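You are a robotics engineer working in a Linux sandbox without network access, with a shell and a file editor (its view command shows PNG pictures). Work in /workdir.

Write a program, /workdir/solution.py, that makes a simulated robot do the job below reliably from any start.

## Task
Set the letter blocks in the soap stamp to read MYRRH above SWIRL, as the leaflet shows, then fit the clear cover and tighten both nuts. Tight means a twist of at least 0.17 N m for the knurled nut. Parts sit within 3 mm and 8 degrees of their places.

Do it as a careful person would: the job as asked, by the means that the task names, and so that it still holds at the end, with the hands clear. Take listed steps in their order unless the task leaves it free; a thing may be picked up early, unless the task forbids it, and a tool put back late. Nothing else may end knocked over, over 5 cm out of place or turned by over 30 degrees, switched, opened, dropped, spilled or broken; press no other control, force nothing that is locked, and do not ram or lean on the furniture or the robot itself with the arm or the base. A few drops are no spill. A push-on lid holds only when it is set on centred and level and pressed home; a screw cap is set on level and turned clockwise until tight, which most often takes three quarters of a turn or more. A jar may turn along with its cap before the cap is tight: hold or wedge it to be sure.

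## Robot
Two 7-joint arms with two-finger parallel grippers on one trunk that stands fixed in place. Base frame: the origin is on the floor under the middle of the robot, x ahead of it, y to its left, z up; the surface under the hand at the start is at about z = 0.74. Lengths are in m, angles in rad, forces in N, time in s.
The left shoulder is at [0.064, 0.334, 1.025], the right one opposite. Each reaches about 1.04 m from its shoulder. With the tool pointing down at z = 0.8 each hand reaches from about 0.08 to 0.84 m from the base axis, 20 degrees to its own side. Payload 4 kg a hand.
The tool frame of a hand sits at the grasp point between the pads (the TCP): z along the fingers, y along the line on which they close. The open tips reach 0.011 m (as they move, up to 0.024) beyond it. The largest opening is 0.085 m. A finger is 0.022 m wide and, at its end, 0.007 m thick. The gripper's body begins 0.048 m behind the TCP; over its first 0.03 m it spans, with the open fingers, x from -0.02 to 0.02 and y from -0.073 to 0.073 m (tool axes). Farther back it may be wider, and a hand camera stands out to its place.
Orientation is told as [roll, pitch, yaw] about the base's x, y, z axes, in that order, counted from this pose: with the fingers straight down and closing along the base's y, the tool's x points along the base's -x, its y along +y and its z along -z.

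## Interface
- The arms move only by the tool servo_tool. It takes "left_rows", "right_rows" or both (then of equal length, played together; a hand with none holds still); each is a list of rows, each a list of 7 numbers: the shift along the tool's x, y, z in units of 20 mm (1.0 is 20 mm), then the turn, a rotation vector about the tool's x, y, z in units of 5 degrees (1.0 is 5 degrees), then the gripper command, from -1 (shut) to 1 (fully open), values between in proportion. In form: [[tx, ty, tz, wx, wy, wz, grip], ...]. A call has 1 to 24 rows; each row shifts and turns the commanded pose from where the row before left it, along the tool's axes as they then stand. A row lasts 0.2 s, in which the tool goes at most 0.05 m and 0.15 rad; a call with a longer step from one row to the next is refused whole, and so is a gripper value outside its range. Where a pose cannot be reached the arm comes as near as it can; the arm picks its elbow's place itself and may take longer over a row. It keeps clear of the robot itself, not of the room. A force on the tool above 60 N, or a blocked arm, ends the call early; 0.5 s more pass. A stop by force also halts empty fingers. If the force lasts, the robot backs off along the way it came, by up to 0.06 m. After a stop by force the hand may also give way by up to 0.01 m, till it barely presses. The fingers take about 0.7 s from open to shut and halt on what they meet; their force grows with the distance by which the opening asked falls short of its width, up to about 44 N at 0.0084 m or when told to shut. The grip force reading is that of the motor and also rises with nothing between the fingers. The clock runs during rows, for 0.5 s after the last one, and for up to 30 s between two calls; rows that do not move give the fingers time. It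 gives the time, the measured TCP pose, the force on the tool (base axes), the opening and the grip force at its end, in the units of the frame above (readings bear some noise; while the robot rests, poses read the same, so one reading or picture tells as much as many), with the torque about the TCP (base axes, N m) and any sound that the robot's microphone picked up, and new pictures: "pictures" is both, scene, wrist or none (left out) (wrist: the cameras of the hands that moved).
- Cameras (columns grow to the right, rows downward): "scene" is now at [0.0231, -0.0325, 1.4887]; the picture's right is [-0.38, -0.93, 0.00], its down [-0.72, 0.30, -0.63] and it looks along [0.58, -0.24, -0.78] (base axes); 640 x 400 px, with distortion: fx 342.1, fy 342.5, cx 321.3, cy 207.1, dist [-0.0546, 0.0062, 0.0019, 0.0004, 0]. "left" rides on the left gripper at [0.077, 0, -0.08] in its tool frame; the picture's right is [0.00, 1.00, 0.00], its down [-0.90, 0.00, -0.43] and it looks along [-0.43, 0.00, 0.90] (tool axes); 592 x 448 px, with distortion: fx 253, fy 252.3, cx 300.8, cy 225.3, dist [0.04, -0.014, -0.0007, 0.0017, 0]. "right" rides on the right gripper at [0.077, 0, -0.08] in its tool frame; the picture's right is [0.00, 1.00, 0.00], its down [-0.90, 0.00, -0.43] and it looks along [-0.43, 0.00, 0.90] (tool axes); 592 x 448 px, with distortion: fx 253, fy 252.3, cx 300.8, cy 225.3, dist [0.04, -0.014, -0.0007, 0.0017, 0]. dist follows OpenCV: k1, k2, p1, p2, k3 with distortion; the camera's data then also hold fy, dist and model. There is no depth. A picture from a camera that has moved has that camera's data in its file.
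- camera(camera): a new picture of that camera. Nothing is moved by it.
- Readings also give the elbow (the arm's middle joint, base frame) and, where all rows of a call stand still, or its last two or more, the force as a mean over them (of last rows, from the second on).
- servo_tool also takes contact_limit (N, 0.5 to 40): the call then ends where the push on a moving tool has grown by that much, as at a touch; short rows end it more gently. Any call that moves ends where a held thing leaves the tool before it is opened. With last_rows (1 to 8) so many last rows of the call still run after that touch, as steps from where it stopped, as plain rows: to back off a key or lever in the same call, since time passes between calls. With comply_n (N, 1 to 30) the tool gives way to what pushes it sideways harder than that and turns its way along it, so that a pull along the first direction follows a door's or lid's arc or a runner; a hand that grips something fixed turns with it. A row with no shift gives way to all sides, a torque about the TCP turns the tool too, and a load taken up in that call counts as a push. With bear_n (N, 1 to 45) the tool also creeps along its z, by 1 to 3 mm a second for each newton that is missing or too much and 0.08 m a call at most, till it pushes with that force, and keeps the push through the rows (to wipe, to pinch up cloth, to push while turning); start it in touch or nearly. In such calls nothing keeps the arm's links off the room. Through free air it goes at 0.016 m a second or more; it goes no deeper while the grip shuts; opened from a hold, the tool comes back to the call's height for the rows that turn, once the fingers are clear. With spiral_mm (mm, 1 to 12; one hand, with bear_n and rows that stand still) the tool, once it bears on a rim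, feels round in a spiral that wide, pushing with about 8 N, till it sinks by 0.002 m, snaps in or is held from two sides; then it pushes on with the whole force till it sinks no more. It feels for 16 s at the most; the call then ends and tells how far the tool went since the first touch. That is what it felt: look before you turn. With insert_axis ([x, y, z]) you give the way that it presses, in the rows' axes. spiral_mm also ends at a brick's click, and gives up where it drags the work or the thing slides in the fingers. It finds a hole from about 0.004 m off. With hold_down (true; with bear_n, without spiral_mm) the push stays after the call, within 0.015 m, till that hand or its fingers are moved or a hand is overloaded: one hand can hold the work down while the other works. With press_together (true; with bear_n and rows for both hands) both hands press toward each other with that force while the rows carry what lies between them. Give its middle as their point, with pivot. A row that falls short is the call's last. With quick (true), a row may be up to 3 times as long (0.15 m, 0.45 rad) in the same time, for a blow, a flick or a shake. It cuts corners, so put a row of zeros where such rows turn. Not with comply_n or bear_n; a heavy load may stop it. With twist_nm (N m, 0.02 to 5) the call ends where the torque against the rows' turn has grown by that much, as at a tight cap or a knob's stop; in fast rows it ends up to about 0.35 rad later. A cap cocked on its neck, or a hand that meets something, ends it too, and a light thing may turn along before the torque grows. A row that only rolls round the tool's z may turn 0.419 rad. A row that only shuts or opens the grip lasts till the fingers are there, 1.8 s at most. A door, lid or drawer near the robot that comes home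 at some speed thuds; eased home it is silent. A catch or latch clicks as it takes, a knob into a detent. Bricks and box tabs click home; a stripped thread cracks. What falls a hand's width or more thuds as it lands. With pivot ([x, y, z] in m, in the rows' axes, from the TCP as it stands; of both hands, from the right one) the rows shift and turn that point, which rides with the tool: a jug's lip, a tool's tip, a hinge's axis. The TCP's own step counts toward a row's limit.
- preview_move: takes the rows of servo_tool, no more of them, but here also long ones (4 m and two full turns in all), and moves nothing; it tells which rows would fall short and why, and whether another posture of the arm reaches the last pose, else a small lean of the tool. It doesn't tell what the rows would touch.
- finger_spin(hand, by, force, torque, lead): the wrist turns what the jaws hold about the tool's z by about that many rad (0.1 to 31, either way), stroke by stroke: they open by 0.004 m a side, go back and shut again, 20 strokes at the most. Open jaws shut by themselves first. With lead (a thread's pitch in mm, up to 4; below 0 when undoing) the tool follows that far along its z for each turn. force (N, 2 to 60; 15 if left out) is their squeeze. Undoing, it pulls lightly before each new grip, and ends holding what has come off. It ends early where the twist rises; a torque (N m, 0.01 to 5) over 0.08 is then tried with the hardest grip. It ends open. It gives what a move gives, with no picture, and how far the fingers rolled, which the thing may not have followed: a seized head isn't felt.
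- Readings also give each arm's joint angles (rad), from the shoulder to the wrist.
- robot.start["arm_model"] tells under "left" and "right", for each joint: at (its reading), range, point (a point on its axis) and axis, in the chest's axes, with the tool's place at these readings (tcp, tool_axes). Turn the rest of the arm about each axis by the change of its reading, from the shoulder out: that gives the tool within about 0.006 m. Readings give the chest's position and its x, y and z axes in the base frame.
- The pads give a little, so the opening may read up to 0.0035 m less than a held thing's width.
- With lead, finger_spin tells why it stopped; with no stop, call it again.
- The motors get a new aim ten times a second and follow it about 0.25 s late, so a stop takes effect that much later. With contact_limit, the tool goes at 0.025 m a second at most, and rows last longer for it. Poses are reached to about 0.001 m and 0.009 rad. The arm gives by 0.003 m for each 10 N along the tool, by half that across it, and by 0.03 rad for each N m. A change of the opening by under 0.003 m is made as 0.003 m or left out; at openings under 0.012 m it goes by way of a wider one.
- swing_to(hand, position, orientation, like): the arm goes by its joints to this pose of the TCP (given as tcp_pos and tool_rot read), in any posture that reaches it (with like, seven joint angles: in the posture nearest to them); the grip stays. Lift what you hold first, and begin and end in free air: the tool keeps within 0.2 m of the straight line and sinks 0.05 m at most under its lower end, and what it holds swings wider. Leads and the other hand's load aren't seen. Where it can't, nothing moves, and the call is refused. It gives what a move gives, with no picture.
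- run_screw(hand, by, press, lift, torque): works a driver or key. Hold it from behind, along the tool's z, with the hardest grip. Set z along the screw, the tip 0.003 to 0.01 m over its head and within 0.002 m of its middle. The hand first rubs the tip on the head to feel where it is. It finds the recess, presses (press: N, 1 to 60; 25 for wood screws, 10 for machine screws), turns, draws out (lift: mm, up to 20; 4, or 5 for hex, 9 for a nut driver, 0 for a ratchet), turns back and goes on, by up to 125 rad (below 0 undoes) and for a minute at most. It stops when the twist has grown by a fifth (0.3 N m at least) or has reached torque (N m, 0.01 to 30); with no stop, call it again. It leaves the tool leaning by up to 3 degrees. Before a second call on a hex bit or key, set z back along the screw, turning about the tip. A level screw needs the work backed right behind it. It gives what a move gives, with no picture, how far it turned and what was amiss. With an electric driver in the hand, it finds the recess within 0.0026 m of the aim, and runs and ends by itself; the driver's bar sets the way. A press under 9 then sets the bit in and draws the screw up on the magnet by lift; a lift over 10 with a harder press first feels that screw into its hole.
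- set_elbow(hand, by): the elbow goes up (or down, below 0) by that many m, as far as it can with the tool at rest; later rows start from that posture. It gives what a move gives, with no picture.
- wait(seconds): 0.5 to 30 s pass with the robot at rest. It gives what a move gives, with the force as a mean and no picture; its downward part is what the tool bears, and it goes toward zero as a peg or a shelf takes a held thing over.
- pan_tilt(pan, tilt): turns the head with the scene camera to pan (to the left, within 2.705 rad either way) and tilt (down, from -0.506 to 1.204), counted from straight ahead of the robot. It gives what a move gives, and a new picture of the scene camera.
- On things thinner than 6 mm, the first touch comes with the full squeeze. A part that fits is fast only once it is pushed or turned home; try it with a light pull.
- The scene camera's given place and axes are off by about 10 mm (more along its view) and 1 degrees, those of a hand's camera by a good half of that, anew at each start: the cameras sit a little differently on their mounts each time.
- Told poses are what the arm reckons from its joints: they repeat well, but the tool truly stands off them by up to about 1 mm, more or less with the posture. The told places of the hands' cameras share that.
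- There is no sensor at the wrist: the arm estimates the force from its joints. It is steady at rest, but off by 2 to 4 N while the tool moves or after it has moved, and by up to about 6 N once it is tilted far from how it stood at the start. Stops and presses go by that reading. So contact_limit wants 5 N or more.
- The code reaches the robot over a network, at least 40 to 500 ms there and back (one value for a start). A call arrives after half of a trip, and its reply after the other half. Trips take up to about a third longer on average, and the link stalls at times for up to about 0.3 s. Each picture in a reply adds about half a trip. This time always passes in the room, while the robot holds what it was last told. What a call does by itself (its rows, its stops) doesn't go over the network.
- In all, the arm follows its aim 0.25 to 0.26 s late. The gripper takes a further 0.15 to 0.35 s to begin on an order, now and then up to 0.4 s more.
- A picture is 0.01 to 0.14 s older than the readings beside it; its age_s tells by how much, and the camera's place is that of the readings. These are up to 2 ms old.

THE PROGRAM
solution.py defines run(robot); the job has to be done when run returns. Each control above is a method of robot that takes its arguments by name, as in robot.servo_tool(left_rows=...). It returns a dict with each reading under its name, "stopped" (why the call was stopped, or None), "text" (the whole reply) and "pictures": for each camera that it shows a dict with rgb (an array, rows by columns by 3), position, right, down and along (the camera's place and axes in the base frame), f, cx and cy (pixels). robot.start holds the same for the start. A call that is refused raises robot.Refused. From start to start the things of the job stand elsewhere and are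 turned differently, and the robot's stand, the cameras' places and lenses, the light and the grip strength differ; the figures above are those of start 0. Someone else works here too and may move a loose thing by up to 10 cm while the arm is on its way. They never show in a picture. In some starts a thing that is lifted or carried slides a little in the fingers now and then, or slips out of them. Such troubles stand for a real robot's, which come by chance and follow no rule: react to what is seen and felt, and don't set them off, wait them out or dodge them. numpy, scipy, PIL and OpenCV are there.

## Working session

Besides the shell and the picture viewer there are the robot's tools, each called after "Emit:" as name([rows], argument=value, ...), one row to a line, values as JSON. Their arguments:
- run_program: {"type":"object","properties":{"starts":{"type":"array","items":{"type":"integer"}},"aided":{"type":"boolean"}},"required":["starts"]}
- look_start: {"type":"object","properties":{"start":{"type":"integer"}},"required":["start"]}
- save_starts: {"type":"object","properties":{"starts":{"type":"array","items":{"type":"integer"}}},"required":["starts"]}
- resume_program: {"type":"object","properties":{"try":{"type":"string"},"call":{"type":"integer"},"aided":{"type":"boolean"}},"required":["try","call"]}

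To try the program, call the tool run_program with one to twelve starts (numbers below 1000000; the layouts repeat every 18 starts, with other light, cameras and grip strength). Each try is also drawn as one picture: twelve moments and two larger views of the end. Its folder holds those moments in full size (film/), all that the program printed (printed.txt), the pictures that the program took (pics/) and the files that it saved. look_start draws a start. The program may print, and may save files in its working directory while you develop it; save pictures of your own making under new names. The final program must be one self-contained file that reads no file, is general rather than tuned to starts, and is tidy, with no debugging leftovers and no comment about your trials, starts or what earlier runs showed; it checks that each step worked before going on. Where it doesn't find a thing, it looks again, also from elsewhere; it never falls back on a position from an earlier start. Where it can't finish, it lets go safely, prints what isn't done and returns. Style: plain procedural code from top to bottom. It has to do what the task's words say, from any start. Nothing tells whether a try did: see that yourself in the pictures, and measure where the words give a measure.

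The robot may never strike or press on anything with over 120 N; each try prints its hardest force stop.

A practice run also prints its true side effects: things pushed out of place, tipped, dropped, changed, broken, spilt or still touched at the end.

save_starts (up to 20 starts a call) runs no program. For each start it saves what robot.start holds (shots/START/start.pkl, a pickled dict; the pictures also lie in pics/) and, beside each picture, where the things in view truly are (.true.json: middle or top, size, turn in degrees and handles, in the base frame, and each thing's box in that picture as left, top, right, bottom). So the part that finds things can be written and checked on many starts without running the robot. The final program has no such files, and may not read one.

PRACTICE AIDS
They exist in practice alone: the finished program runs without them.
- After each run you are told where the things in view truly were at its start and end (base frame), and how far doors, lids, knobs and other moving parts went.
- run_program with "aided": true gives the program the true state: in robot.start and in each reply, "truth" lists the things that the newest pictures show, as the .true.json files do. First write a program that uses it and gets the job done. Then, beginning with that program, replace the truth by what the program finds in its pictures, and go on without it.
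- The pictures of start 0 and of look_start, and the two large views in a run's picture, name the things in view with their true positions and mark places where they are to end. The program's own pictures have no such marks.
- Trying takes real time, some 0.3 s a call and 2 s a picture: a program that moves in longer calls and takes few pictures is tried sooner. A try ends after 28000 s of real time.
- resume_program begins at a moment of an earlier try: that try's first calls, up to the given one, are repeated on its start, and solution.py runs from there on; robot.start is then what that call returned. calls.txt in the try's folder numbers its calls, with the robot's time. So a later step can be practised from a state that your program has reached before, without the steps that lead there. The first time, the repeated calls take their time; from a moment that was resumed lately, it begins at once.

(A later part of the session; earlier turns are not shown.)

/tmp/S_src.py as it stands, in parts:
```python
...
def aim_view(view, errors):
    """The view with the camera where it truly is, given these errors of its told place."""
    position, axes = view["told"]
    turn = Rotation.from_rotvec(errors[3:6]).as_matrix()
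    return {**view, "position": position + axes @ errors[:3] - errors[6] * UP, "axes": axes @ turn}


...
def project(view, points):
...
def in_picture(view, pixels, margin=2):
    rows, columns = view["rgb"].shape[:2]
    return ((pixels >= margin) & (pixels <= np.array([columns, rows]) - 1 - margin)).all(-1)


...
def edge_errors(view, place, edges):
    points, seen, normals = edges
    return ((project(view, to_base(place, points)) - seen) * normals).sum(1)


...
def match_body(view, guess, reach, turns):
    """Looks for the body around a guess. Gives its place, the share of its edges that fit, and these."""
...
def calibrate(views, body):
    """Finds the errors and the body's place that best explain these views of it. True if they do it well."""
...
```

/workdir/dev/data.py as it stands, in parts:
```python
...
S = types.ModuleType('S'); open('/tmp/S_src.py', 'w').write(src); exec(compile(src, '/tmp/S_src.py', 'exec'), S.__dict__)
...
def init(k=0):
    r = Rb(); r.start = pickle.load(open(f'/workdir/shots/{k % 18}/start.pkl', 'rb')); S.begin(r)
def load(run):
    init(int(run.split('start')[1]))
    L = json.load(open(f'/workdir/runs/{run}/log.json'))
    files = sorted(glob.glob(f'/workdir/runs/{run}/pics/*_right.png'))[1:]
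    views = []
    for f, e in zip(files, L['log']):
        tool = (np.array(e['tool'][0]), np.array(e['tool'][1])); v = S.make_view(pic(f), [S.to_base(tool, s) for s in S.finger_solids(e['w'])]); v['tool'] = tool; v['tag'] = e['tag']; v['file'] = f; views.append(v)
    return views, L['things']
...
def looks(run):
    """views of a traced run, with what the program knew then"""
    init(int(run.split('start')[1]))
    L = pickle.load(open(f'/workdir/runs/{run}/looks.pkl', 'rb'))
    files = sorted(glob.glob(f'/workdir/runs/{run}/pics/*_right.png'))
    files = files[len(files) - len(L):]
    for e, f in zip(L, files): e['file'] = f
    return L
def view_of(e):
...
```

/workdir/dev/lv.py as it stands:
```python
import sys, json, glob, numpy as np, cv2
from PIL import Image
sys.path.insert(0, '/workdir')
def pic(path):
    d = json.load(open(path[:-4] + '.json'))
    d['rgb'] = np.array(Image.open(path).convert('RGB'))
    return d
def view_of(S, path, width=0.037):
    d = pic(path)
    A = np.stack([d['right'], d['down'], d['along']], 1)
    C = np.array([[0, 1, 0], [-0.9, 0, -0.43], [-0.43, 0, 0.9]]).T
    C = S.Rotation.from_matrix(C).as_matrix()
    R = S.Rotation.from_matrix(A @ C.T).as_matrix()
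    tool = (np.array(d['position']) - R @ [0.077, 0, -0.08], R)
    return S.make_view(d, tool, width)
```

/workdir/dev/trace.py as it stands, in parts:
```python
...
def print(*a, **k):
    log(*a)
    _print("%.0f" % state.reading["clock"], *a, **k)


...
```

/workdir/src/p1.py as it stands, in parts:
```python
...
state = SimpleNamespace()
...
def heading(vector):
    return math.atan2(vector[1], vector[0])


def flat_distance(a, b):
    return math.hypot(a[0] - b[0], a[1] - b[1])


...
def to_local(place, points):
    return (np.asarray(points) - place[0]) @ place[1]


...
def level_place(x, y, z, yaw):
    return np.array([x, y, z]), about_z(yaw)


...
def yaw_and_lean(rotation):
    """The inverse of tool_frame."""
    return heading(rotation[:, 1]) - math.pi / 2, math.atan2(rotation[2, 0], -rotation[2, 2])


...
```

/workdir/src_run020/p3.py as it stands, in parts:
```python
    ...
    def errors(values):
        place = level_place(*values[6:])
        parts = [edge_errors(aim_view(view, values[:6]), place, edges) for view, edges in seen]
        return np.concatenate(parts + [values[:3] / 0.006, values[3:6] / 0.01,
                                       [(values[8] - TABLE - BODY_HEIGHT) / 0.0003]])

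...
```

```bash
cd /workdir/dev; cat > t52.py <<'E'
from data import *
import itertools
run=sys.argv[1]
L=looks(run)
X=[e for e in L if 'views_of_body' in e['who']]
V=[view_of(x) for x in X]; S.state.calibrated=False
for x in X: print(x['clock'],x['tool'][0].round(4),np.round(S.yaw_and_lean(x['tool'][1]),2),(S.to_local(x['tool'],x['told'][0])*1e3).round(1), json.load(open(x['file'][:-4]+'.json')).get('age_s'))
body=X[0]['body']; print(body[0],np.degrees(S.heading(body[1][:,0])))
for v in V:
    b,share,edges=S.match_body(v,body,0.02,range(-9,10,3)); print(b[0].round(4),round(np.degrees(S.heading(b[1][:,0])),2),round(share,2),len(edges[0]))
for skip in (None,0,1,2,3,4):
    S.state.errors=np.zeros(7); S.state.calibrated=False
    S.calibrate([v for i,v in enumerate(V) if i!=skip],body); b=S.state.body
    print(skip,(S.state.errors*1e3).round(1),b[0].round(4),round(np.degrees(S.heading(b[1][:,0])),2))
Image.fromarray(np.hstack([cv2.resize(pic(x['file'])['rgb'],(394,298)) for x in X])).save('/tmp/v.png')
E
python3 t52.py 041_start32
```

```text
40.8 [ 0.4778 -0.2362  0.836 ] [-1.3  0. ] [ 74.3   1.9 -80. ] 0.048
46.5 [ 0.4773 -0.2359  0.836 ] [-2.91 -0.  ] [ 76.5   0.8 -80.2] 0.041
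53.6 [ 0.4306 -0.2473  0.8471] [-2.91  0.45] [ 78.4   0.5 -79.1] 0.021
65.4 [ 0.4782 -0.2361  0.8361] [-4.5  0. ] [ 75.2  -1.4 -79.8] 0.049
76.7 [ 0.4762 -0.2727  0.8472] [-1.61  0.35] [ 76.1   1.8 -80.2] 0.019
[ 0.47779498 -0.23587124  0.74628108] -128.41741196435933
[ 0.4929 -0.2408  0.7468] -128.52 1.0 308
[ 0.4789 -0.2381  0.7469] -128.4 1.0 307
[ 0.4868 -0.2352  0.7445] -128.43 1.0 307
[ 0.4824 -0.2243  0.7465] -128.52 1.0 307
[ 0.4897 -0.2359  0.7449] -128.5 1.0 306
calibrate 5 0.18
None [ -1.1  -2.5 -18.8  -5.9  -9.5  53.1   5.3] [ 0.4875 -0.2332  0.758 ] -131.58
calibrate 4 0.16
0 [ -1.5  -2.5 -19.1  -6.4  -7.   51.    5.5] [ 0.4874 -0.2333  0.758 ] -131.43
calibrate 4 0.15
1 [ -1.5  -3.1 -18.3  -8.1  -7.2  46.6   4.9] [ 0.4875 -0.2331  0.758 ] -131.19
calibrate 4 0.2
2 [ -1.3  -2.2 -18.9  -4.9  -8.8  32.6   5.4] [ 0.4873 -0.2331  0.758 ] -130.43
calibrate 4 0.17
3 [ -1.7  -1.8 -19.1  -2.3  -7.1  57.4   5.7] [ 0.4875 -0.2331  0.758 ] -131.8
calibrate 4 0.23
4 [ -1.3  -2.5 -18.8  -6.   -8.9  47.9   5.3] [ 0.4875 -0.2331  0.758 ] -131.3
```

View /tmp/v.png

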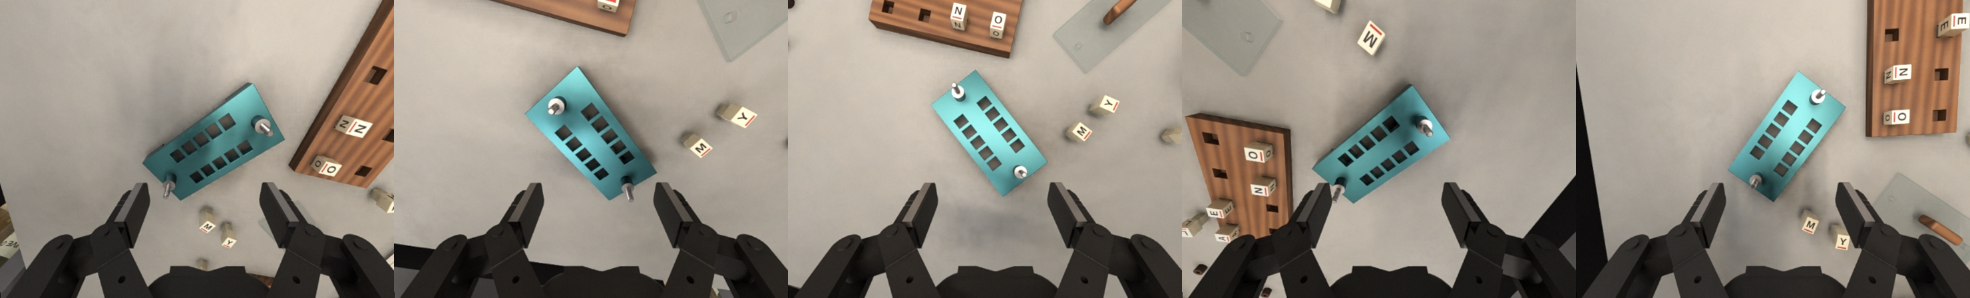

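```bash
cd /workdir/dev; cat > t53.py <<'E'
from data import *
from scipy.spatial.transform import Rotation
for run in sorted(glob.glob('/workdir/runs/041_*')+glob.glob('/workdir/runs/039_*')):
    run=os.path.basename(run); L=looks(run); A=[];b=[];R=[]
    for x in L:
        p=json.load(open(x['file'][:-4]+'.json')); pos=np.array(p['position']); t=(x['tool'][0]+[0,0,x['errors'][6]],x['tool'][1])
        A.append(np.c_[t[1],np.eye(3)]); b.append(pos-t[0])
        R.append(Rotation.from_matrix(t[1].T@np.stack([p['right'],p['down'],p['along']],1)).as_rotvec())
    A=np.vstack(A); b=np.concatenate(b); s=np.linalg.lstsq(A,b,rcond=None)[0]
    print(run,'mount',(s[:3]*1e3).round(1),'base',(s[3:]*1e3).round(1),'rms',((A@s-b).reshape(-1,3).std(0)*1e3).round(2),'rot',np.mean(R,0).round(3),np.std(R,0).round(4))
E
python3 t53.py
```

```text
039_start18 mount [ 76.9   0.  -79.8] base [-1.2  0.3 -1.2] rms [0.17 0.17 0.21] rot [-0.349 -0.349  1.542] [0.0008 0.0008 0.0008]
039_start19 mount [ 76.9  -0.  -79.8] base [-0.8 -0.8 -1.2] rms [0.17 0.21 0.21] rot [-0.349 -0.349  1.543] [0.0016 0.0018 0.0006]
039_start20 mount [ 77.    0.  -79.7] base [-0.1 -1.  -0.9] rms [0.27 0.25 0.28] rot [-0.349 -0.349  1.543] [0.0009 0.0012 0.0012]
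039_start21 mount [ 77.    0.  -80.2] base [ 1.  -1.  -1.9] rms [0.16 0.17 0.19] rot [-0.349 -0.349  1.542] [0.0012 0.0011 0.0007]
039_start22 mount [ 76.9  -0.  -79.8] base [ 0.1 -1.3 -1.4] rms [0.15 0.22 0.18] rot [-0.349 -0.348  1.542] [0.0009 0.001  0.0007]
039_start23 mount [ 76.9   0.1 -79.8] base [ 1.1  0.2 -1.1] rms [0.26 0.33 0.28] rot [-0.349 -0.349  1.544] [0.0025 0.0018 0.0016]
039_start24 mount [ 77.   -0.  -79.7] base [ 1.2  0.6 -1.3] rms [0.23 0.25 0.29] rot [-0.349 -0.349  1.542] [0.0011 0.001  0.0009]
039_start25 mount [ 76.9   0.  -79.2] base [ 1.2 -0.3 -0.7] rms [0.17 0.19 0.19] rot [-0.349 -0.349  1.543] [0.0018 0.0014 0.0006]
039_start26 mount [ 76.9  -0.  -79.5] base [ 1.4  0.1 -1.2] rms [0.16 0.18 0.2 ] rot [-0.349 -0.349  1.543] [0.0009 0.001  0.0007]
039_start27 mount [ 76.9  -0.  -80.2] base [-1.4 -0.2 -1.8] rms [0.25 0.32 0.3 ] rot [-0.349 -0.349  1.544] [0.0008 0.0014 0.001 ]
039_start28 mount [ 76.9   0.  -79.8] base [ 0. -1. -1.] rms [0.19 0.2  0.23] rot [-0.349 -0.348  1.542] [0.0015 0.0011 0.0012]
039_start29 mount [ 76.9  -0.  -79.6] base [ 1.4 -0.3 -1.3] rms [0.22 0.29 0.26] rot [-0.349 -0.349  1.543] [0.0017 0.0011 0.0008]
041_start30 mount [ 76.9   0.  -79.9] base [-0.4 -0.9 -1.1] rms [0.15 0.17 0.17] rot [-0.349 -0.349  1.543] [0.0012 0.0013 0.0007]
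041_start31 mount [ 76.9   0.  -80.2] base [ 0.6  1.4 -1.9] rms [0.25 0.21 0.24] rot [-0.349 -0.349  1.543] [0.0009 0.0013 0.0007]
041_start32 mount [ 74.9  -0.  -75.9] base [-0.2  1.3 -1.5] rms [0.19 0.23 0.22] rot [-0.349 -0.349  1.543] [0.001  0.0009 0.0013]
041_start33 mount [ 76.9  -0.  -80.2] base [ 0.5  0.8 -1.4] rms [0.2  0.21 0.18] rot [-0.349 -0.349  1.543] [0.0011 0.0013 0.0008]
041_start34 mount [ 76.9  -0.  -79.9] base [-1.3 -0.5 -1.6] rms [0.21 0.24 0.21] rot [-0.349 -0.348  1.542] [0.0013 0.0009 0.0007]
041_start35 mount [ 76.9  -0.  -79.8] base [-0.8 -0.7 -1. ] rms [0.24 0.28 0.25] rot [-0.349 -0.348  1.542] [0.0011 0.0015 0.0008]
041_start36 mount [ 76.9   0.  -80. ] base [-0.8  0.9 -1.3] rms [0.15 0.2  0.19] rot [-0.349 -0.349  1.543] [0.001  0.0009 0.0007]
041_start37 mount [ 77.  -0. -80.] base [-0.5  1.4 -1.7] rms [0.29 0.29 0.25] rot [-0.349 -0.349  1.541] [0.0013 0.0011 0.0012]
041_start38 mount [ 76.9  -0.  -79.8] base [ 1.1  0.4 -1.2] rms [0.18 0.17 0.2 ] rot [-0.349 -0.349  1.542] [0.0009 0.0008 0.0007]
041_start39 mount [ 76.9   0.  -80.1] base [ 1.1 -0.5 -1.6] rms [0.18 0.17 0.24] rot [-0.349 -0.348  1.542] [0.0014 0.0012 0.0007]
041_start40 mount [ 77.    0.  -80.1] base [ 0.1 -1.2 -1.5] rms [0.22 0.21 0.27] rot [-0.349 -0.349  1.542] [0.0013 0.001  0.0011]
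041_start41 mount [ 77.   -0.  -80.1] base [-1.4 -0.2 -1.8] rms [0.17 0.19 0.2 ] rot [-0.35  -0.348  1.542] [0.0021 0.002  0.001 ]
```

```bash
cd /workdir/dev; grep -n "height_error\|camera_offsets\|CAMERA_MOUNT" ../src/*.py trace.py drop.py; cat > t54.py <<'E'
from data import *
for run in sorted(glob.glob('/workdir/runs/041_*')+glob.glob('/workdir/runs/039_*')):
    run=os.path.basename(run); L=looks(run)
    n=max(i for i,e in enumerate(L) if 'views_of_body' in e['who'])+1
    A=[];b=[]
    for x in L:
        p=json.load(open(x['file'][:-4]+'.json')); t=(x['tool'][0]+[0,0,x['errors'][6]],x['tool'][1])
        A.append(np.c_[np.eye(3),t[1]]); b.append(t[0]-np.array(p['position']))
    fit=lambda i,j: np.linalg.lstsq(np.vstack(A[i:j]),np.concatenate(b[i:j]),rcond=None)[0][:3]*1e3
    full=fit(0,None)
    # calibration in the pictures' own frame
    X=[e for e in L if 'views_of_body' in e['who']]
    V=[view_of(dict(x,told=(np.array(json.load(open(x['file'][:-4]+'.json'))['position']),None))) for x in X]; S.state.calibrated=False
    old=[e for e in L if e['things']][0]
    S.log=lambda *a:None
    S.calibrate(V,X[0]['body']); bd=S.state.body
    T=[t for t in json.load(open(f'/workdir/shots/{int(run.split("start")[1])%18}/pics/000_scene.true.json'))['things'] if t['name']=='stamp body'][0]
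    dy=lambda b:(np.degrees(S.heading(b[1][:,0]))-T['yaw']+90)%180-90
    print(run[4:],'full',full.round(1),'first',(fit(0,n)-full).round(1),'body only',(fit(n-5,n)-full).round(1),'err',(S.state.errors*1e3).round(1),'dyaw %.1f'%dy(bd),'dz old %.1f new %.1f'%(old['errors'][6]*1e3,fit(0,n)[2]+S.state.errors[6]*1e3),((bd[0][:2]-T['centre'][:2])*1e3).round(1))
E
python3 t54.py
```

```text
../src/p1.py:75:CAMERA_MOUNT = [0.077, 0, -0.08]
../src/p1.py:174:def height_error(hand="right"):
../src/p1.py:181:    return state.reading[hand + "_tcp_pos"] - height_error(hand), rotation @ FINGERS_DOWN
../src/p1.py:335:        reply = state.robot.swing_to(hand=hand, position=(place[0] + height_error(hand)).tolist(),
../src/p1.py:353:    state.errors, state.calibrated, state.camera_offsets = np.zeros(7), False, []
../src/p2.py:30:    state.camera_offsets.append(picture["position"] - to_base(tool_place(), CAMERA_MOUNT) - height_error())
../src/p2.py:37:    return make_view({**picture, "position": picture["position"] - np.median(state.camera_offsets, axis=0)}, blinds)
../src/p5.py:113:        if travel((camera - rotation @ CAMERA_MOUNT, rotation)):
start18 full [ 1.2 -0.3  1.2] first [ 0.   0.1 -0.2] body only [ 0.   0.2 -0.6] err [ 1.2 -0.1  5.9 -5.3 -7.8  0.6  0.9] dyaw 0.6 dz old 2.4 new 1.9 [-1.8 -0.3]
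start19 full [0.8 0.8 1.2] first [-0.1  0.   0.1] body only [ 0.   0.1 -0.3] err [ -3.4  -3.7 -10.3   1.6  -2.1   5.6   1.1] dyaw 0.3 dz old 2.5 new 2.4 [-0.6  0.2]
start20 full [0.1 1.  0.9] first [-0.1  0.1  0.7] body only [-0.1  0.  -0.1] err [ 1.  -0.8  8.3 -5.5 19.2 -4.7  0.9] dyaw 0.3 dz old 1.9 new 2.5 [-0.1 -1.3]
start21 full [-1.   1.   1.9] first [ 0.  -0.  -0.1] body only [-0.  -0.1 -0.2] err [ 2.   0.7 -6.4 -4.7  2.4  0.  -0.4] dyaw 0.6 dz old 1.1 new 1.4 [ 0.9 -0.3]
start22 full [-0.1  1.3  1.4] first [ 0.1  0.2 -0.4] body only [0.1 0.2 0. ] err [ 1.7 -2.4 -7.7 -1.8 -1.5 -2.7 -0. ] dyaw -0.3 dz old 1.4 new 1.0 [ 0.4 -2.1]
start23 full [-1.1 -0.2  1.1] first [-0.1  0.1 -0.1] body only [-0.1  0.2 -0.6] err [  9.3   0.2  -7.5   5.1   4.3 -18.1   0.3] dyaw 1.1 dz old 1.5 new 1.3 [1.2 0.8]
start24 full [-1.2 -0.6  1.3] first [-0.1  0.  -0.2] body only [-0.1  0.1 -0.5] err [ 2.4  0.8  0.4  5.7  5.8 -1.6  0.8] dyaw -0.5 dz old 2.1 new 1.9 [ 1.8 -0.2]
start25 full [-1.2  0.3  0.7] first [-0.  -0.1  0.1] body only [ 0.  -0.1  0.2] err [-2.4  2.   2.2  1.   5.6  4.5 -0.4] dyaw 0.1 dz old 0.8 new 0.5 [1.8 0.3]
start26 full [-1.4 -0.1  1.2] first [-0.1  0.   0.3] body only [-0.1  0.1  0.4] err [-1.3  0.4 -4.1  1.2  5.1  0.5 -0.2] dyaw -0.0 dz old 1.4 new 1.2 [0.9 0.4]
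start27 full [1.4 0.2 1.8] first [-0.1 -0.  -0.6] body only [-0.2  0.1 -1.1] err [-2.5 -4.4 -5.3 -5.9  7.1  3.   0.5] dyaw -0.4 dz old 1.8 new 1.7 [-1.6 -0.9]
start28 full [-0.  1.  1.] first [ 0.   0.  -0.3] body only [-0.   0.  -0.3] err [  9.4   0.1  16.5 -15.7  -4.7   4.1   0.7] dyaw -0.8 dz old 1.9 new 1.5 [ 0.3 -1.8]
start29 full [-1.4  0.3  1.3] first [-0.2 -0.2  0.1] body only [-0.3 -0.2  0.4] err [ 1.3 -3.1 -2.2 -0.1 -5.   1.3 -0.8] dyaw -0.3 dz old 0.8 new 0.6 [1.6 0.6]
start30 full [0.4 0.9 1.1] first [-0.  -0.2  0.3] body only [-0.1 -0.2  0.1] err [ 0.3  1.   7.4 -8.9 -3.7 -0.8 -0.5] dyaw -0.3 dz old 0.6 new 0.8 [ 0.7 -0.8]
start31 full [-0.6 -1.4  1.9] first [0.1 0.1 0.5] body only [ 0.1  0.1 -0.4] err [ 0.5 -2.6 -8.  -4.9 -2.2 -2.2  0.9] dyaw 0.5 dz old 2.6 new 3.3 [0.  1.8]
start32 full [ 0.2 -1.3  1.5] first [ 0.  -0.3  0.6] body only [ 0.1 -0.1 -0.1] err [ -1.4  -2.5 -18.8  -5.9  -8.   45.9  -0.3] dyaw -2.2 dz old 5.3 new 1.8 [-0.6  0.4]
start33 full [-0.5 -0.8  1.4] first [-0.1 -0.  -0.1] body only [-0.1 -0.1 -0.4] err [ -1.1   2.6  -3.1  -7.6 -16.3  -4.    0.3] dyaw 0.1 dz old 1.4 new 1.6 [0.1 1. ]
start34 full [1.3 0.5 1.6] first [-0.  -0.1  0.2] body only [-0.1 -0.1 -0.1] err [ -2.6   6.    8.2 -11.   22.2 -12.5   0.5] dyaw 0.9 dz old 2.3 new 2.3 [-1.4 -1.4]
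start35 full [0.8 0.7 1. ] first [ 0.  -0.2 -0.6] body only [ 0.  -0.   0.2] err [ 1.5 -4.3 11.6  1.1 -6.8 13.2 -0. ] dyaw -0.3 dz old 1.1 new 0.5 [-0.3 -0.2]
start36 full [ 0.8 -0.9  1.3] first [-0. -0. -0.] body only [-0.  -0.   0.2] err [ -3.    4.7  -4.8 -10.7  -5.4  -2.1   0.8] dyaw 0.0 dz old 2.2 new 2.1 [-1.5  1.1]
start37 full [ 0.5 -1.4  1.7] first [ 0.  -0.   1.2] body only [ 0.  -0.1  1. ] err [ 3.5 -0.4  8.7 -4.7 12.4  1.3  0.2] dyaw 0.2 dz old 1.8 new 3.1 [-0.2  2.1]
start38 full [-1.1 -0.4  1.2] first [-0.1  0.   0.2] body only [-0.2  0.1  0.3] err [-0.4  2.5 -0.8 -9.4  5.1 -1.6  0.5] dyaw -0.7 dz old 1.9 new 1.9 [0.8 0. ]
start39 full [-1.1  0.5  1.6] first [ 0.1 -0.1  0.1] body only [ 0.1 -0.1 -0. ] err [ 3.8 -0.3 -1.  -3.2 -5.9 -5.1  0.1] dyaw 0.6 dz old 1.6 new 1.8 [ 1.1 -0.3]
start40 full [-0.1  1.2  1.5] first [-0.1 -0.2 -0.1] body only [-0.  -0.2 -0.5] err [ 0.4  2.2  1.6  2.9 13.9 10.5  0.9] dyaw 0.2 dz old 2.3 new 2.3 [-0. -0.]
start41 full [1.4 0.2 1.8] first [0.2 0.1 0.5] body only [0.3 0.2 0.2] err [ 0.2  1.8 -3.8  3.1 -2.3 -3.9 -0.4] dyaw 0.1 dz old 1.3 new 1.9 [-1.6 -1.1]
```

```bash
cd /workdir; for k in 30 31 32 33 34 35; do python3 -c "
import json,glob
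f=sorted(glob.glob('runs/041_start$k/pics/*_right.json'))[3]; d=json.load(open(f)); print($k,{k:v for k,v in d.items() if k not in ('position','right','down','along')})"; done; sed -n '/def pic/,/^def /p' dev/lv.py
```

```text
30 {'f': 253.0, 'cx': 300.8, 'cy': 225.3, 'fy': 252.3, 'dist': [0.04, -0.014, -0.0007, 0.0017, 0], 'model': 'radial', 'age_s': 0.018}
31 {'f': 253.0, 'cx': 300.8, 'cy': 225.3, 'fy': 252.3, 'dist': [0.04, -0.014, -0.0007, 0.0017, 0], 'model': 'radial', 'age_s': 0.048}
32 {'f': 253.0, 'cx': 300.8, 'cy': 225.3, 'fy': 252.3, 'dist': [0.04, -0.014, -0.0007, 0.0017, 0], 'model': 'radial', 'age_s': 0.019}
33 {'f': 253.0, 'cx': 300.8, 'cy': 225.3, 'fy': 252.3, 'dist': [0.04, -0.014, -0.0007, 0.0017, 0], 'model': 'radial', 'age_s': 0.021}
34 {'f': 253.0, 'cx': 300.8, 'cy': 225.3, 'fy': 252.3, 'dist': [0.04, -0.014, -0.0007, 0.0017, 0], 'model': 'radial', 'age_s': 0.022}
35 {'f': 253.0, 'cx': 300.8, 'cy': 225.3, 'fy': 252.3, 'dist': [0.04, -0.014, -0.0007, 0.0017, 0], 'model': 'radial', 'age_s': 0.083}
def pic(path):
    d = json.load(open(path[:-4] + '.json'))
    d['rgb'] = np.array(Image.open(path).convert('RGB'))
    return d
def view_of(S, path, width=0.037):
```

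```bash
cd /workdir/dev; cat > t55.py <<'E'
from data import *
S.log=lambda *a:None
out={}
for run in sorted(glob.glob('/workdir/runs/041_*')+glob.glob('/workdir/runs/039_*')):
    run=os.path.basename(run); L=looks(run)
    n=max(i for i,e in enumerate(L) if 'views_of_body' in e['who'])+1
    raw=lambda x:view_of(dict(x,told=(np.array(json.load(open(x['file'][:-4]+'.json'))['position']),None)))
    V=[raw(x) for x in L[:n]]; S.state.calibrated=False; body=L[n-1]['body']
    rows=[]
    for i,v in enumerate(V):
        if i<n-5 and not S.in_picture(v,S.project(v,body[0])): continue
        b,share,edges=S.match_body(v,body,0.03,range(-9,10,3))
        if share>0.5: rows.append((i>=n-5,{k:v[k] for k in ('told','focal','centre','dist')},edges,share,S.flat_distance(v['position'],body[0])))
    T=[t for t in json.load(open(f'/workdir/shots/{int(run.split("start")[1])%18}/pics/000_scene.true.json'))['things'] if t['name']=='stamp body'][0]
    out[run]=(rows,body,T)
    print(run,[(len(r[2][0]),round(r[3],2),round(r[4],2)) for r in rows if not r[0]])
pickle.dump(out,open('/tmp/cal.pkl','wb'))
E
python3 t55.py
```

```text
039_start18 [(279, np.float64(1.0), 0.19), (308, np.float64(1.0), 0.06), (299, np.float64(1.0), 0.17), (260, np.float64(0.92), 0.27), (222, np.float64(1.0), 0.29)]
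039_start19 [(301, np.float64(1.0), 0.18), (307, np.float64(1.0), 0.1), (148, np.float64(1.0), 0.4), (258, np.float64(0.92), 0.21), (224, np.float64(0.92), 0.27), (114, np.float64(0.7), 0.33)]
039_start20 [(306, np.float64(1.0), 0.14), (300, np.float64(1.0), 0.19), (62, np.float64(0.8), 0.3), (204, np.float64(1.0), 0.26)]
039_start21 [(309, np.float64(1.0), 0.04), (263, np.float64(0.98), 0.24), (286, np.float64(1.0), 0.31), (299, np.float64(1.0), 0.18), (210, np.float64(0.75), 0.34), (171, np.float64(0.53), 0.3)]
039_start22 [(308, np.float64(1.0), 0.09), (307, np.float64(1.0), 0.16), (298, np.float64(1.0), 0.22), (307, np.float64(1.0), 0.15), (226, np.float64(1.0), 0.26)]
039_start23 [(307, np.float64(1.0), 0.17), (304, np.float64(1.0), 0.11), (119, np.float64(0.52), 0.19), (87, np.float64(0.76), 0.24)]
039_start24 [(280, np.float64(1.0), 0.18), (308, np.float64(1.0), 0.08), (306, np.float64(1.0), 0.14), (295, np.float64(1.0), 0.23), (252, np.float64(1.0), 0.25)]
039_start25 [(308, np.float64(1.0), 0.09), (299, np.float64(1.0), 0.16), (298, np.float64(1.0), 0.21), (306, np.float64(1.0), 0.15), (219, np.float64(0.99), 0.25)]
039_start26 [(307, np.float64(1.0), 0.08), (285, np.float64(1.0), 0.22), (141, np.float64(0.97), 0.29), (276, np.float64(0.99), 0.19), (119, np.float64(1.0), 0.38)]
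039_start27 [(303, np.float64(1.0), 0.16), (280, np.float64(1.0), 0.25), (42, np.float64(0.95), 0.36), (283, np.float64(0.97), 0.3)]
039_start28 [(300, np.float64(1.0), 0.11), (269, np.float64(0.98), 0.17), (273, np.float64(0.96), 0.2), (229, np.float64(0.97), 0.14)]
039_start29 [(307, np.float64(1.0), 0.08), (218, np.float64(1.0), 0.26), (119, np.float64(1.0), 0.32), (300, np.float64(1.0), 0.2), (172, np.float64(1.0), 0.35)]
041_start30 [(301, np.float64(0.99), 0.19), (307, np.float64(1.0), 0.1), (161, np.float64(1.0), 0.4), (260, np.float64(1.0), 0.22), (170, np.float64(0.82), 0.29), (87, np.float64(0.99), 0.34)]
041_start31 [(305, np.float64(1.0), 0.18), (303, np.float64(1.0), 0.13), (146, np.float64(1.0), 0.43), (222, np.float64(1.0), 0.25), (138, np.float64(0.94), 0.29)]
041_start32 [(303, np.float64(1.0), 0.17), (307, np.float64(1.0), 0.09), (278, np.float64(0.94), 0.2), (275, np.float64(0.98), 0.26), (157, np.float64(0.6), 0.31)]
041_start33 [(309, np.float64(1.0), 0.05), (253, np.float64(1.0), 0.21), (285, np.float64(1.0), 0.25), (305, np.float64(1.0), 0.12), (300, np.float64(0.96), 0.24)]
041_start34 [(307, np.float64(1.0), 0.09), (284, np.float64(0.99), 0.22), (47, np.float64(0.77), 0.29), (272, np.float64(1.0), 0.2)]
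041_start35 [(266, np.float64(1.0), 0.04), (299, np.float64(0.99), 0.11), (238, np.float64(1.0), 0.27), (297, np.float64(0.98), 0.23)]
041_start36 [(288, np.float64(1.0), 0.2), (308, np.float64(1.0), 0.06), (174, np.float64(0.99), 0.36), (295, np.float64(0.96), 0.17), (260, np.float64(0.89), 0.27), (183, np.float64(0.7), 0.29)]
041_start37 [(303, np.float64(1.0), 0.17), (307, np.float64(1.0), 0.1), (234, np.float64(1.0), 0.2), (204, np.float64(0.9), 0.26), (90, np.float64(1.0), 0.32)]
041_start38 [(307, np.float64(1.0), 0.14), (301, np.float64(1.0), 0.19), (88, np.float64(0.84), 0.3), (215, np.float64(0.96), 0.27)]
041_start39 [(308, np.float64(1.0), 0.04), (260, np.float64(1.0), 0.23), (287, np.float64(1.0), 0.31), (300, np.float64(1.0), 0.18), (213, np.float64(0.94), 0.34), (296, np.float64(0.97), 0.3)]
041_start40 [(308, np.float64(1.0), 0.09), (295, np.float64(1.0), 0.17), (297, np.float64(1.0), 0.22), (307, np.float64(1.0), 0.14), (220, np.float64(1.0), 0.25)]
041_start41 [(307, np.float64(1.0), 0.16), (304, np.float64(1.0), 0.12), (164, np.float64(0.99), 0.19), (90, np.float64(0.99), 0.22)]
```

```bash
cd /workdir/dev; cat > t56.py <<'E'
from data import *
from scipy.optimize import least_squares
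init(0)
D=pickle.load(open('/tmp/cal.pkl','rb'))
def cal(rows,body,nuis):
    n=len(rows)
    def place(v): return S.level_place(v[7],v[8],0.758,v[9])
    def mis(v):
        parts=[]
        for i,r in enumerate(rows):
            view=S.aim_view(r[1],v)
            if nuis:
                d=v[10+6*i:16+6*i]; view['position']=view['position']+d[:3]; view['axes']=view['axes']@S.Rotation.from_rotvec(d[3:]).as_matrix()
                parts.append(d/np.repeat(nuis,3)*W)
            parts.append(S.edge_errors(view,place(v),r[2]))
        return np.concatenate(parts+[v[:3]/0.006*W,v[3:6]/0.01*W,v[6:7]/0.001*W])
    v=least_squares(mis,np.r_[np.zeros(7),body[0][:2],S.heading(body[1][:,0]),np.zeros(6*n if nuis else 0)],loss='soft_l1',f_scale=1.0,x_scale='jac',max_nfev=30).x
    return v,np.median(np.abs(mis(v)))
W=1
res=[]
for run,(rows,body,T) in D.items():
    line=[]
    for sel,nuis in (([r for r in rows if r[0]],None),([r for r in rows if r[4]<0.22],None),([r for r in rows if r[4]<0.22],(0.0004,0.002))):
        v,m=cal(sel,body,nuis); line.append([(np.degrees(v[9])-T['yaw']+90)%180-90,*v[:7]*1e3,m])
    res.append(line); print(run[9:],' | '.join('%4.1f '%l[0]+' '.join('%5.1f'%x for x in l[1:8])+' %.2f'%l[8] for l in line))
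res=np.array(res); print(np.sqrt((res**2).mean(0)).round(2))
E
python3 t56.py
```

```text
18  0.6   1.2  -0.1   5.9  -5.3  -7.8   0.6   0.9 0.12 |  0.1   1.7  -1.1   6.4 -10.0 -11.0   8.4   0.6 0.14 |  0.2   1.6  -0.7   6.4  -8.0 -10.1   7.2   0.2 0.10
19  0.3  -3.4  -3.7 -10.3   1.6  -2.1   5.6   1.1 0.10 |  0.0  -2.6  -4.1  -9.9  -0.4  -6.1   9.0   0.9 0.13 |  0.1  -2.4  -4.0  -9.6   1.3  -6.7   8.0   0.3 0.09
20  0.3   1.0  -0.8   8.3  -5.5  19.2  -4.7   0.9 0.12 | -0.3   1.9  -2.1   8.8 -11.6  13.9   4.7   0.5 0.13 | -0.3   2.4  -1.0   8.8  -6.4  12.0   4.2   0.3 0.09
21  0.6   2.0   0.7  -6.4  -4.7   2.4   0.0  -0.4 0.18 |  0.5   1.9   0.8  -6.4  -4.3   2.8   1.4  -0.4 0.18 |  0.5   1.5   0.9  -6.5  -3.8   4.8   2.5  -0.3 0.18
22 -0.3   1.7  -2.4  -7.7  -1.8  -1.5  -2.7  -0.0 0.13 | -0.2   1.8  -2.5  -7.7  -1.8  -1.9  -4.1  -0.2 0.14 | -0.2   2.2  -2.3  -7.8  -1.6  -3.3  -4.4  -0.2 0.12
23  1.1   9.3   0.2  -7.5   5.1   4.3 -18.1   0.3 0.19 |  0.1   8.5   0.2  -7.2   4.3   8.1  -1.0   0.1 0.21 |  0.1   9.0   0.2  -7.3   4.9   5.8  -2.0  -0.0 0.15
24 -0.5   2.4   0.8   0.4   5.7   5.8  -1.6   0.8 0.14 | -0.1   1.8   0.4   0.7   4.0   9.3  -6.4   0.7 0.16 | -0.2   2.0   0.6   0.9   5.8   8.2  -6.4   0.2 0.12
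25  0.1  -2.4   2.0   2.2   1.0   5.6   4.5  -0.4 0.17 |  0.3  -1.2   1.4   2.9  -1.8  -0.5  -0.2  -0.8 0.23 |  0.4  -1.5   1.7   2.2  -1.2   1.6  -0.7  -0.4 0.13
26 -0.0  -1.3   0.4  -4.1   1.2   5.1   0.5  -0.2 0.17 | -0.2  -3.2   0.3  -3.8   1.1  14.9   5.3  -0.3 0.23 | -0.2  -2.2   0.4  -4.0   1.6  10.0   3.6  -0.3 0.17
27 -0.4  -2.5  -4.4  -5.3  -5.9   7.1   3.0   0.5 0.10 | -0.5  -2.4  -4.4  -5.3  -5.9   6.4   4.9   0.5 0.11 | -0.4  -2.5  -4.6  -4.9  -6.2   6.8   4.6   0.0 0.11
28 -0.8   9.4   0.1  16.5 -15.7  -4.7   4.1   0.7 0.13 | -0.3   9.5  -1.0  16.9 -20.9  -4.4  -3.6   0.5 0.16 | -0.3   9.1  -0.3  17.0 -17.2  -2.7  -3.1   0.2 0.12
29 -0.3   1.3  -3.1  -2.2  -0.1  -5.0   1.3  -0.8 0.13 |  0.1  -0.5  -3.0  -2.1   0.8   4.5  -3.1  -0.8 0.14 |  0.1  -0.2  -3.2  -2.4  -0.8   2.8  -2.5  -0.5 0.10
30 -0.3   0.3   1.0   7.4  -8.9  -3.7  -0.8  -0.5 0.12 | -0.3  -0.2   0.4   7.4 -11.6  -1.2  -1.3  -0.7 0.15 | -0.2  -0.1   0.9   7.0 -10.1  -1.8  -3.0  -0.2 0.13
31  0.5   0.5  -2.6  -8.0  -4.9  -2.2  -2.2   0.9 0.13 |  0.4   0.2  -2.9  -7.8  -6.2  -0.5   0.3   0.8 0.14 |  0.4   0.1  -2.8  -7.4  -5.0   0.1  -0.6   0.2 0.12
32 -2.2  -1.4  -2.5 -18.8  -5.9  -8.0  45.9  -0.3 0.18 | -0.3  -0.7  -2.8 -18.4  -7.7 -11.9  11.0  -0.4 0.27 | -0.1  -1.5  -2.1 -18.9  -4.8  -7.9  10.3  -0.2 0.11
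33  0.1  -1.1   2.6  -3.1  -7.6 -16.3  -4.0   0.3 0.19 | -0.1  -1.5   2.6  -3.0  -7.7 -14.2   0.3   0.2 0.20 | -0.1  -1.8   2.9  -2.9  -6.1 -13.0   0.4  -0.0 0.17
34  0.9  -2.6   6.0   8.2 -11.0  22.2 -12.5   0.5 0.20 | -0.1   1.5   5.6   8.9 -12.6  -0.2  -0.6   0.2 0.24 | -0.1   1.3   5.7   8.7 -12.4   0.8  -0.8   0.0 0.11
35 -0.3   1.5  -4.3  11.6   1.1  -6.8  13.2  -0.0 0.19 | -0.2   1.1  -4.4  11.8   0.6  -4.7  12.6  -0.1 0.20 | -0.2   0.9  -4.3  11.6   1.4  -3.5  11.3   0.0 0.20
36  0.0  -3.0   4.7  -4.8 -10.7  -5.4  -2.1   0.8 0.12 |  0.1  -3.6   4.2  -4.4 -12.8  -2.3  -3.9   0.7 0.16 |  0.2  -3.7   4.2  -4.3 -12.4  -1.6  -4.3   0.2 0.10
37  0.2   3.5  -0.4   8.7  -4.7  12.4   1.3   0.2 0.12 |  0.0   3.7  -0.8   9.1  -6.5  11.2   3.9   0.0 0.14 |  0.0   3.8  -0.5   8.7  -5.2  11.0   3.1   0.1 0.10
38 -0.7  -0.4   2.5  -0.8  -9.4   5.1  -1.6   0.5 0.13 | -0.2  -0.7   1.9  -0.5 -12.1   7.1 -10.3   0.3 0.14 | -0.3  -0.4   2.2  -0.5 -10.2   5.8  -9.3   0.2 0.10
39  0.6   3.8  -0.3  -1.0  -3.2  -5.9  -5.1   0.1 0.13 |  0.5   4.3  -0.7  -0.8  -5.2  -8.6  -4.0  -0.1 0.14 |  0.4   4.0  -0.4  -0.9  -3.5  -7.2  -2.4  -0.1 0.09
40  0.2   0.4   2.2   1.6   2.9  13.9  10.5   0.9 0.16 | -0.1   3.2   1.4   1.8  -1.2  -1.0  12.6   0.8 0.18 | -0.0   2.6   2.0   2.0   1.9   1.8  12.6   0.3 0.11
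41  0.1   0.2   1.8  -3.8   3.1  -2.3  -3.9  -0.4 0.18 |  0.0  -0.4   1.4  -3.4   1.5   0.8  -2.9  -0.5 0.19 |  0.0  -0.4   1.6  -3.8   2.1   0.5  -2.9  -0.3 0.12
[[ 0.65  3.33  2.64  7.89  6.46  9.08 11.29  0.59  0.15]
 [ 0.26  3.32  2.59  7.94  8.18  7.74  6.16  0.53  0.18]
 [ 0.25  3.3   2.58  7.91  6.97  6.62  5.72  0.23  0.13]]
```

```bash
cd /workdir/dev; cat > t57.py <<'E'
exec(open('t56.py').read().split("W=1")[0]); W=1
axes=np.array([[0,1,0],[-0.9,0,-0.436],[-0.436,0,0.9]]).T
def miss(v,ref,p):
    """where the point p (tool frame) is put by calibration v if ref is true"""
    def cam(e): return np.array(S.CAMERA_MOUNT)+axes@e[:3]+[0,0,e[6]], axes@S.Rotation.from_rotvec(e[3:6]).as_matrix()
    c0,a0=cam(ref); c1,a1=cam(v); ray=a1@a0.T@(p-c0); return (c1+ray*(p[2]-c1[2])/ray[2]-p)[:2]*1e3
out=[]
for run,(rows,body,T) in D.items():
    a=cal([r for r in rows if r[0]],body,None)[0]; b=cal([r for r in rows if r[4]<0.22],body,None)[0]; c=cal([r for r in rows if r[4]<0.22],body,(0.0004,0.002))[0]
    o=np.r_[miss(a,c,np.array([0,0,0.05])),miss(b,c,np.array([0,0,0.05])),miss(a,c,np.array([0.058,0,0.07])),miss(b,c,np.array([0.058,0,0.07]))]; out.append(o)
    print(run[9:],o.round(2))
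print(np.sqrt((np.array(out)**2).mean(0)).round(2))
E
python3 t57.py | tail -14
```

```text
29 [-0.1   0.22 -0.12 -0.09 -0.08  0.51 -0.12 -0.14]
30 [-0.03  0.04  0.04 -0.08 -0.05  0.19  0.07  0.02]
31 [0.13 0.13 0.2  0.02 0.11 0.04 0.11 0.08]
32 [ 0.18 -0.44  0.18  0.2   0.08  1.73  0.03  0.27]
33 [ 0.14  0.2   0.15  0.04  0.08 -0.04  0.06  0.04]
34 [ 0.04 -0.71  0.16  0.12  0.07 -1.59 -0.05  0.14]
35 [-0.02  0.12  0.03  0.03 -0.01  0.26 -0.01  0.12]
36 [ 0.01  0.04  0.16 -0.05  0.01  0.21  0.01 -0.02]
37 [ 0.04 -0.1   0.18 -0.08  0.01 -0.22  0.01 -0.03]
38 [ 0.03 -0.19  0.15 -0.11  0.01  0.29  0.07 -0.17]
39 [ 0.04  0.03  0.13  0.13  0.02 -0.14  0.04  0.04]
40 [ 0.21 -0.43  0.4   0.16  0.14 -0.65  0.22  0.19]
41 [-0.04  0.2   0.06  0.04 -0.02  0.15 -0.05  0.03]
[0.1  0.24 0.22 0.12 0.07 0.59 0.11 0.13]
```

```bash
cd /workdir/dev; cat > t58.py <<'E'
from data import *
for run in sorted(glob.glob('/workdir/runs/041_*')+glob.glob('/workdir/runs/039_*')):
    run=os.path.basename(run); L=looks(run)
    n=max(i for i,e in enumerate(L) if 'views_of_body' in e['who'])+1
    A=[];b=[];B=[]
    for x in L:
        p=json.load(open(x['file'][:-4]+'.json')); t=(x['tool'][0]+[0,0,x['errors'][6]],x['tool'][1])
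        A.append(np.c_[np.eye(3),x['told'][1]]); b.append(t[0]-np.array(p['position']))
    fit=lambda i,j: np.linalg.lstsq(np.vstack(A[i:j]),np.concatenate(b[i:j]),rcond=None)[0]*1e3
    full=fit(0,None); print(run[9:],full.round(2),(fit(0,n)-full).round(2)[:3], ((np.vstack(A)@full-1e3*np.concatenate(b)).reshape(-1,3).std(0)).round(2))
E
python3 t58.py
```

```text
18 [ 1.210e+00 -3.000e-01  1.240e+00 -3.000e-02  3.507e+01  1.051e+02] [-0.03  0.13 -0.29] [0.17 0.16 0.2 ]
19 [9.9000e-01 8.2000e-01 1.1700e+00 2.0000e-02 3.5060e+01 1.0521e+02] [-0.07  0.01 -0.04] [0.16 0.19 0.25]
20 [9.0000e-02 1.0200e+00 9.4000e-01 1.0000e-02 3.5130e+01 1.0514e+02] [-0.03  0.08  0.72] [0.22 0.21 0.27]
21 [-1.060e+00  9.600e-01  1.740e+00 -8.000e-02  3.499e+01  1.054e+02] [ 0.01 -0.03  0.  ] [0.15 0.15 0.19]
22 [-4.0000e-02  1.3900e+00  1.3400e+00 -4.0000e-02  3.5090e+01  1.0514e+02] [ 0.1   0.17 -0.4 ] [0.15 0.22 0.18]
23 [-8.6000e-01 -1.7000e-01  1.3200e+00  8.0000e-02  3.5010e+01  1.0537e+02] [-0.08  0.09 -0.15] [0.24 0.25 0.32]
24 [-1.1500e+00 -6.4000e-01  1.4100e+00 -1.0000e-02  3.5090e+01  1.0523e+02] [-0.01  0.03 -0.29] [0.22 0.21 0.28]
25 [-1.1300e+00  1.7000e-01  8.3000e-01  2.0000e-02  3.5290e+01  1.0477e+02] [ 0.05 -0.16  0.35] [0.16 0.2  0.19]
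26 [-1.2800e+00 -6.0000e-02  1.3200e+00  6.0000e-02  3.5160e+01  1.0503e+02] [-0.09  0.    0.25] [0.15 0.18 0.2 ]
27 [1.4700e+00 2.8000e-01 1.8800e+00 1.0000e-01 3.4910e+01 1.0559e+02] [-0.13 -0.01 -0.43] [0.22 0.3  0.28]
28 [-6.0000e-02  1.1200e+00  1.1700e+00 -3.0000e-02  3.5050e+01  1.0528e+02] [ 0.01  0.07 -0.25] [0.17 0.2  0.24]
29 [-1.3500e+00  1.6000e-01  1.2200e+00  3.0000e-02  3.5230e+01  1.0489e+02] [-0.16 -0.13  0.29] [0.21 0.23 0.27]
30 [3.5000e-01 1.0200e+00 9.8000e-01 7.0000e-02 3.5110e+01 1.0511e+02] [-0.01 -0.16  0.29] [0.14 0.17 0.18]
31 [-5.9000e-01 -1.3900e+00  1.6900e+00  2.0000e-02  3.5060e+01  1.0525e+02] [0.03 0.09 0.35] [0.21 0.2  0.23]
32 [ 2.4000e-01 -1.2800e+00  1.6800e+00  8.0000e-02  3.4930e+01  1.0093e+02] [-0.02 -0.21  0.58] [0.18 0.19 0.2 ]
33 [-4.5000e-01 -7.9000e-01  1.4600e+00  3.0000e-02  3.4860e+01  1.0558e+02] [-0.04  0.02 -0.09] [0.21 0.18 0.18]
34 [ 1.3100e+00  5.7000e-01  1.5300e+00 -1.0000e-02  3.5080e+01  1.0516e+02] [-0.05 -0.08  0.12] [0.19 0.21 0.22]
35 [ 7.2000e-01  8.2000e-01  1.0300e+00 -3.0000e-02  3.5110e+01  1.0514e+02] [ 0.02 -0.09 -0.53] [0.25 0.22 0.23]
36 [ 8.5000e-01 -9.0000e-01  1.2500e+00 -1.0000e-02  3.5070e+01  1.0518e+02] [-0.05  0.01 -0.02] [0.14 0.19 0.19]
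37 [ 5.3000e-01 -1.4800e+00  1.6800e+00 -9.0000e-02  3.5090e+01  1.0524e+02] [ 0.05 -0.01  1.26] [0.27 0.23 0.23]
38 [-1.070e+00 -3.900e-01  1.180e+00  2.000e-02  3.510e+01  1.052e+02] [-0.05  0.05  0.19] [0.16 0.17 0.2 ]
39 [ -1.18   0.61   1.6    0.    34.97 105.45] [ 0.11 -0.07  0.14] [0.17 0.17 0.23]
40 [-1.3000e-01  1.1100e+00  1.4600e+00 -4.0000e-02  3.5000e+01  1.0544e+02] [-0.03 -0.19  0.04] [0.2  0.19 0.26]
41 [1.4200e+00 4.3000e-01 1.9500e+00 1.0000e-02 3.4910e+01 1.0562e+02] [0.17 0.1  0.47] [0.16 0.19 0.21]
```

Emit:
save_starts(starts=[2000,2001,2002,2003,2004,2005,2006,2007,2008,2009,2010,2011,2012,2013,2014,2015,2016,2017,2018,2019])

```text
shots/2000: start.pkl, pics/000_scene.true.json, pics/000_right.true.json, pics/000_left.true.json
shots/2001: start.pkl, pics/000_scene.true.json, pics/000_right.true.json, pics/000_left.true.json
shots/2002: start.pkl, pics/000_scene.true.json, pics/000_right.true.json, pics/000_left.true.json
shots/2003: start.pkl, pics/000_scene.true.json, pics/000_right.true.json, pics/000_left.true.json
shots/2004: start.pkl, pics/000_scene.true.json, pics/000_right.true.json, pics/000_left.true.json
shots/2005: start.pkl, pics/000_scene.true.json, pics/000_right.true.json, pics/000_left.true.json
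shots/2006: start.pkl, pics/000_scene.true.json, pics/000_right.true.json, pics/000_left.true.json
shots/2007: start.pkl, pics/000_scene.true.json, pics/000_right.true.json, pics/000_left.true.json
shots/2008: start.pkl, pics/000_scene.true.json, pics/000_right.true.json, pics/000_left.true.json
shots/2009: start.pkl, pics/000_scene.true.json, pics/000_right.true.json, pics/000_left.true.json
shots/2010: start.pkl, pics/000_scene.true.json, pics/000_right.true.json, pics/000_left.true.json
shots/2011: start.pkl, pics/000_scene.true.json, pics/000_right.true.json, pics/000_left.true.json
shots/2012: start.pkl, pics/000_scene.true.json, pics/000_right.true.json, pics/000_left.true.json
shots/2013: start.pkl, pics/000_scene.true.json, pics/000_right.true.json, pics/000_left.true.json
shots/2014: start.pkl, pics/000_scene.true.json, pics/000_right.true.json, pics/000_left.true.json
shots/2015: start.pkl, pics/000_scene.true.json, pics/000_right.true.json, pics/000_left.true.json
shots/2016: start.pkl, pics/000_scene.true.json, pics/000_right.true.json, pics/000_left.true.json
shots/2017: start.pkl, pics/000_scene.true.json, pics/000_right.true.json, pics/000_left.true.json
shots/2018: start.pkl, pics/000_scene.true.json, pics/000_right.true.json, pics/000_left.true.json
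shots/2019: start.pkl, pics/000_scene.true.json, pics/000_right.true.json, pics/000_left.true.json
```

Emit:
save_starts(starts=[2020,2021,2022,2023,2024,2025,2026,2027,2028,2029,2030,2031,2032,2033,2034,2035,2036,2037,2038,2039])

```text
shots/2020: start.pkl, pics/000_scene.true.json, pics/000_right.true.json, pics/000_left.true.json
shots/2021: start.pkl, pics/000_scene.true.json, pics/000_right.true.json, pics/000_left.true.json
shots/2022: start.pkl, pics/000_scene.true.json, pics/000_right.true.json, pics/000_left.true.json
shots/2023: start.pkl, pics/000_scene.true.json, pics/000_right.true.json, pics/000_left.true.json
shots/2024: start.pkl, pics/000_scene.true.json, pics/000_right.true.json, pics/000_left.true.json
shots/2025: start.pkl, pics/000_scene.true.json, pics/000_right.true.json, pics/000_left.true.json
shots/2026: start.pkl, pics/000_scene.true.json, pics/000_right.true.json, pics/000_left.true.json
shots/2027: start.pkl, pics/000_scene.true.json, pics/000_right.true.json, pics/000_left.true.json
shots/2028: start.pkl, pics/000_scene.true.json, pics/000_right.true.json, pics/000_left.true.json
shots/2029: start.pkl, pics/000_scene.true.json, pics/000_right.true.json, pics/000_left.true.json
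shots/2030: start.pkl, pics/000_scene.true.json, pics/000_right.true.json, pics/000_left.true.json
shots/2031: start.pkl, pics/000_scene.true.json, pics/000_right.true.json, pics/000_left.true.json
shots/2032: start.pkl, pics/000_scene.true.json, pics/000_right.true.json, pics/000_left.true.json
shots/2033: start.pkl, pics/000_scene.true.json, pics/000_right.true.json, pics/000_left.true.json
shots/2034: start.pkl, pics/000_scene.true.json, pics/000_right.true.json, pics/000_left.true.json
shots/2035: start.pkl, pics/000_scene.true.json, pics/000_right.true.json, pics/000_left.true.json
shots/2036: start.pkl, pics/000_scene.true.json, pics/000_right.true.json, pics/000_left.true.json
shots/2037: start.pkl, pics/000_scene.true.json, pics/000_right.true.json, pics/000_left.true.json
shots/2038: start.pkl, pics/000_scene.true.json, pics/000_right.true.json, pics/000_left.true.json
shots/2039: start.pkl, pics/000_scene.true.json, pics/000_right.true.json, pics/000_left.true.json
```

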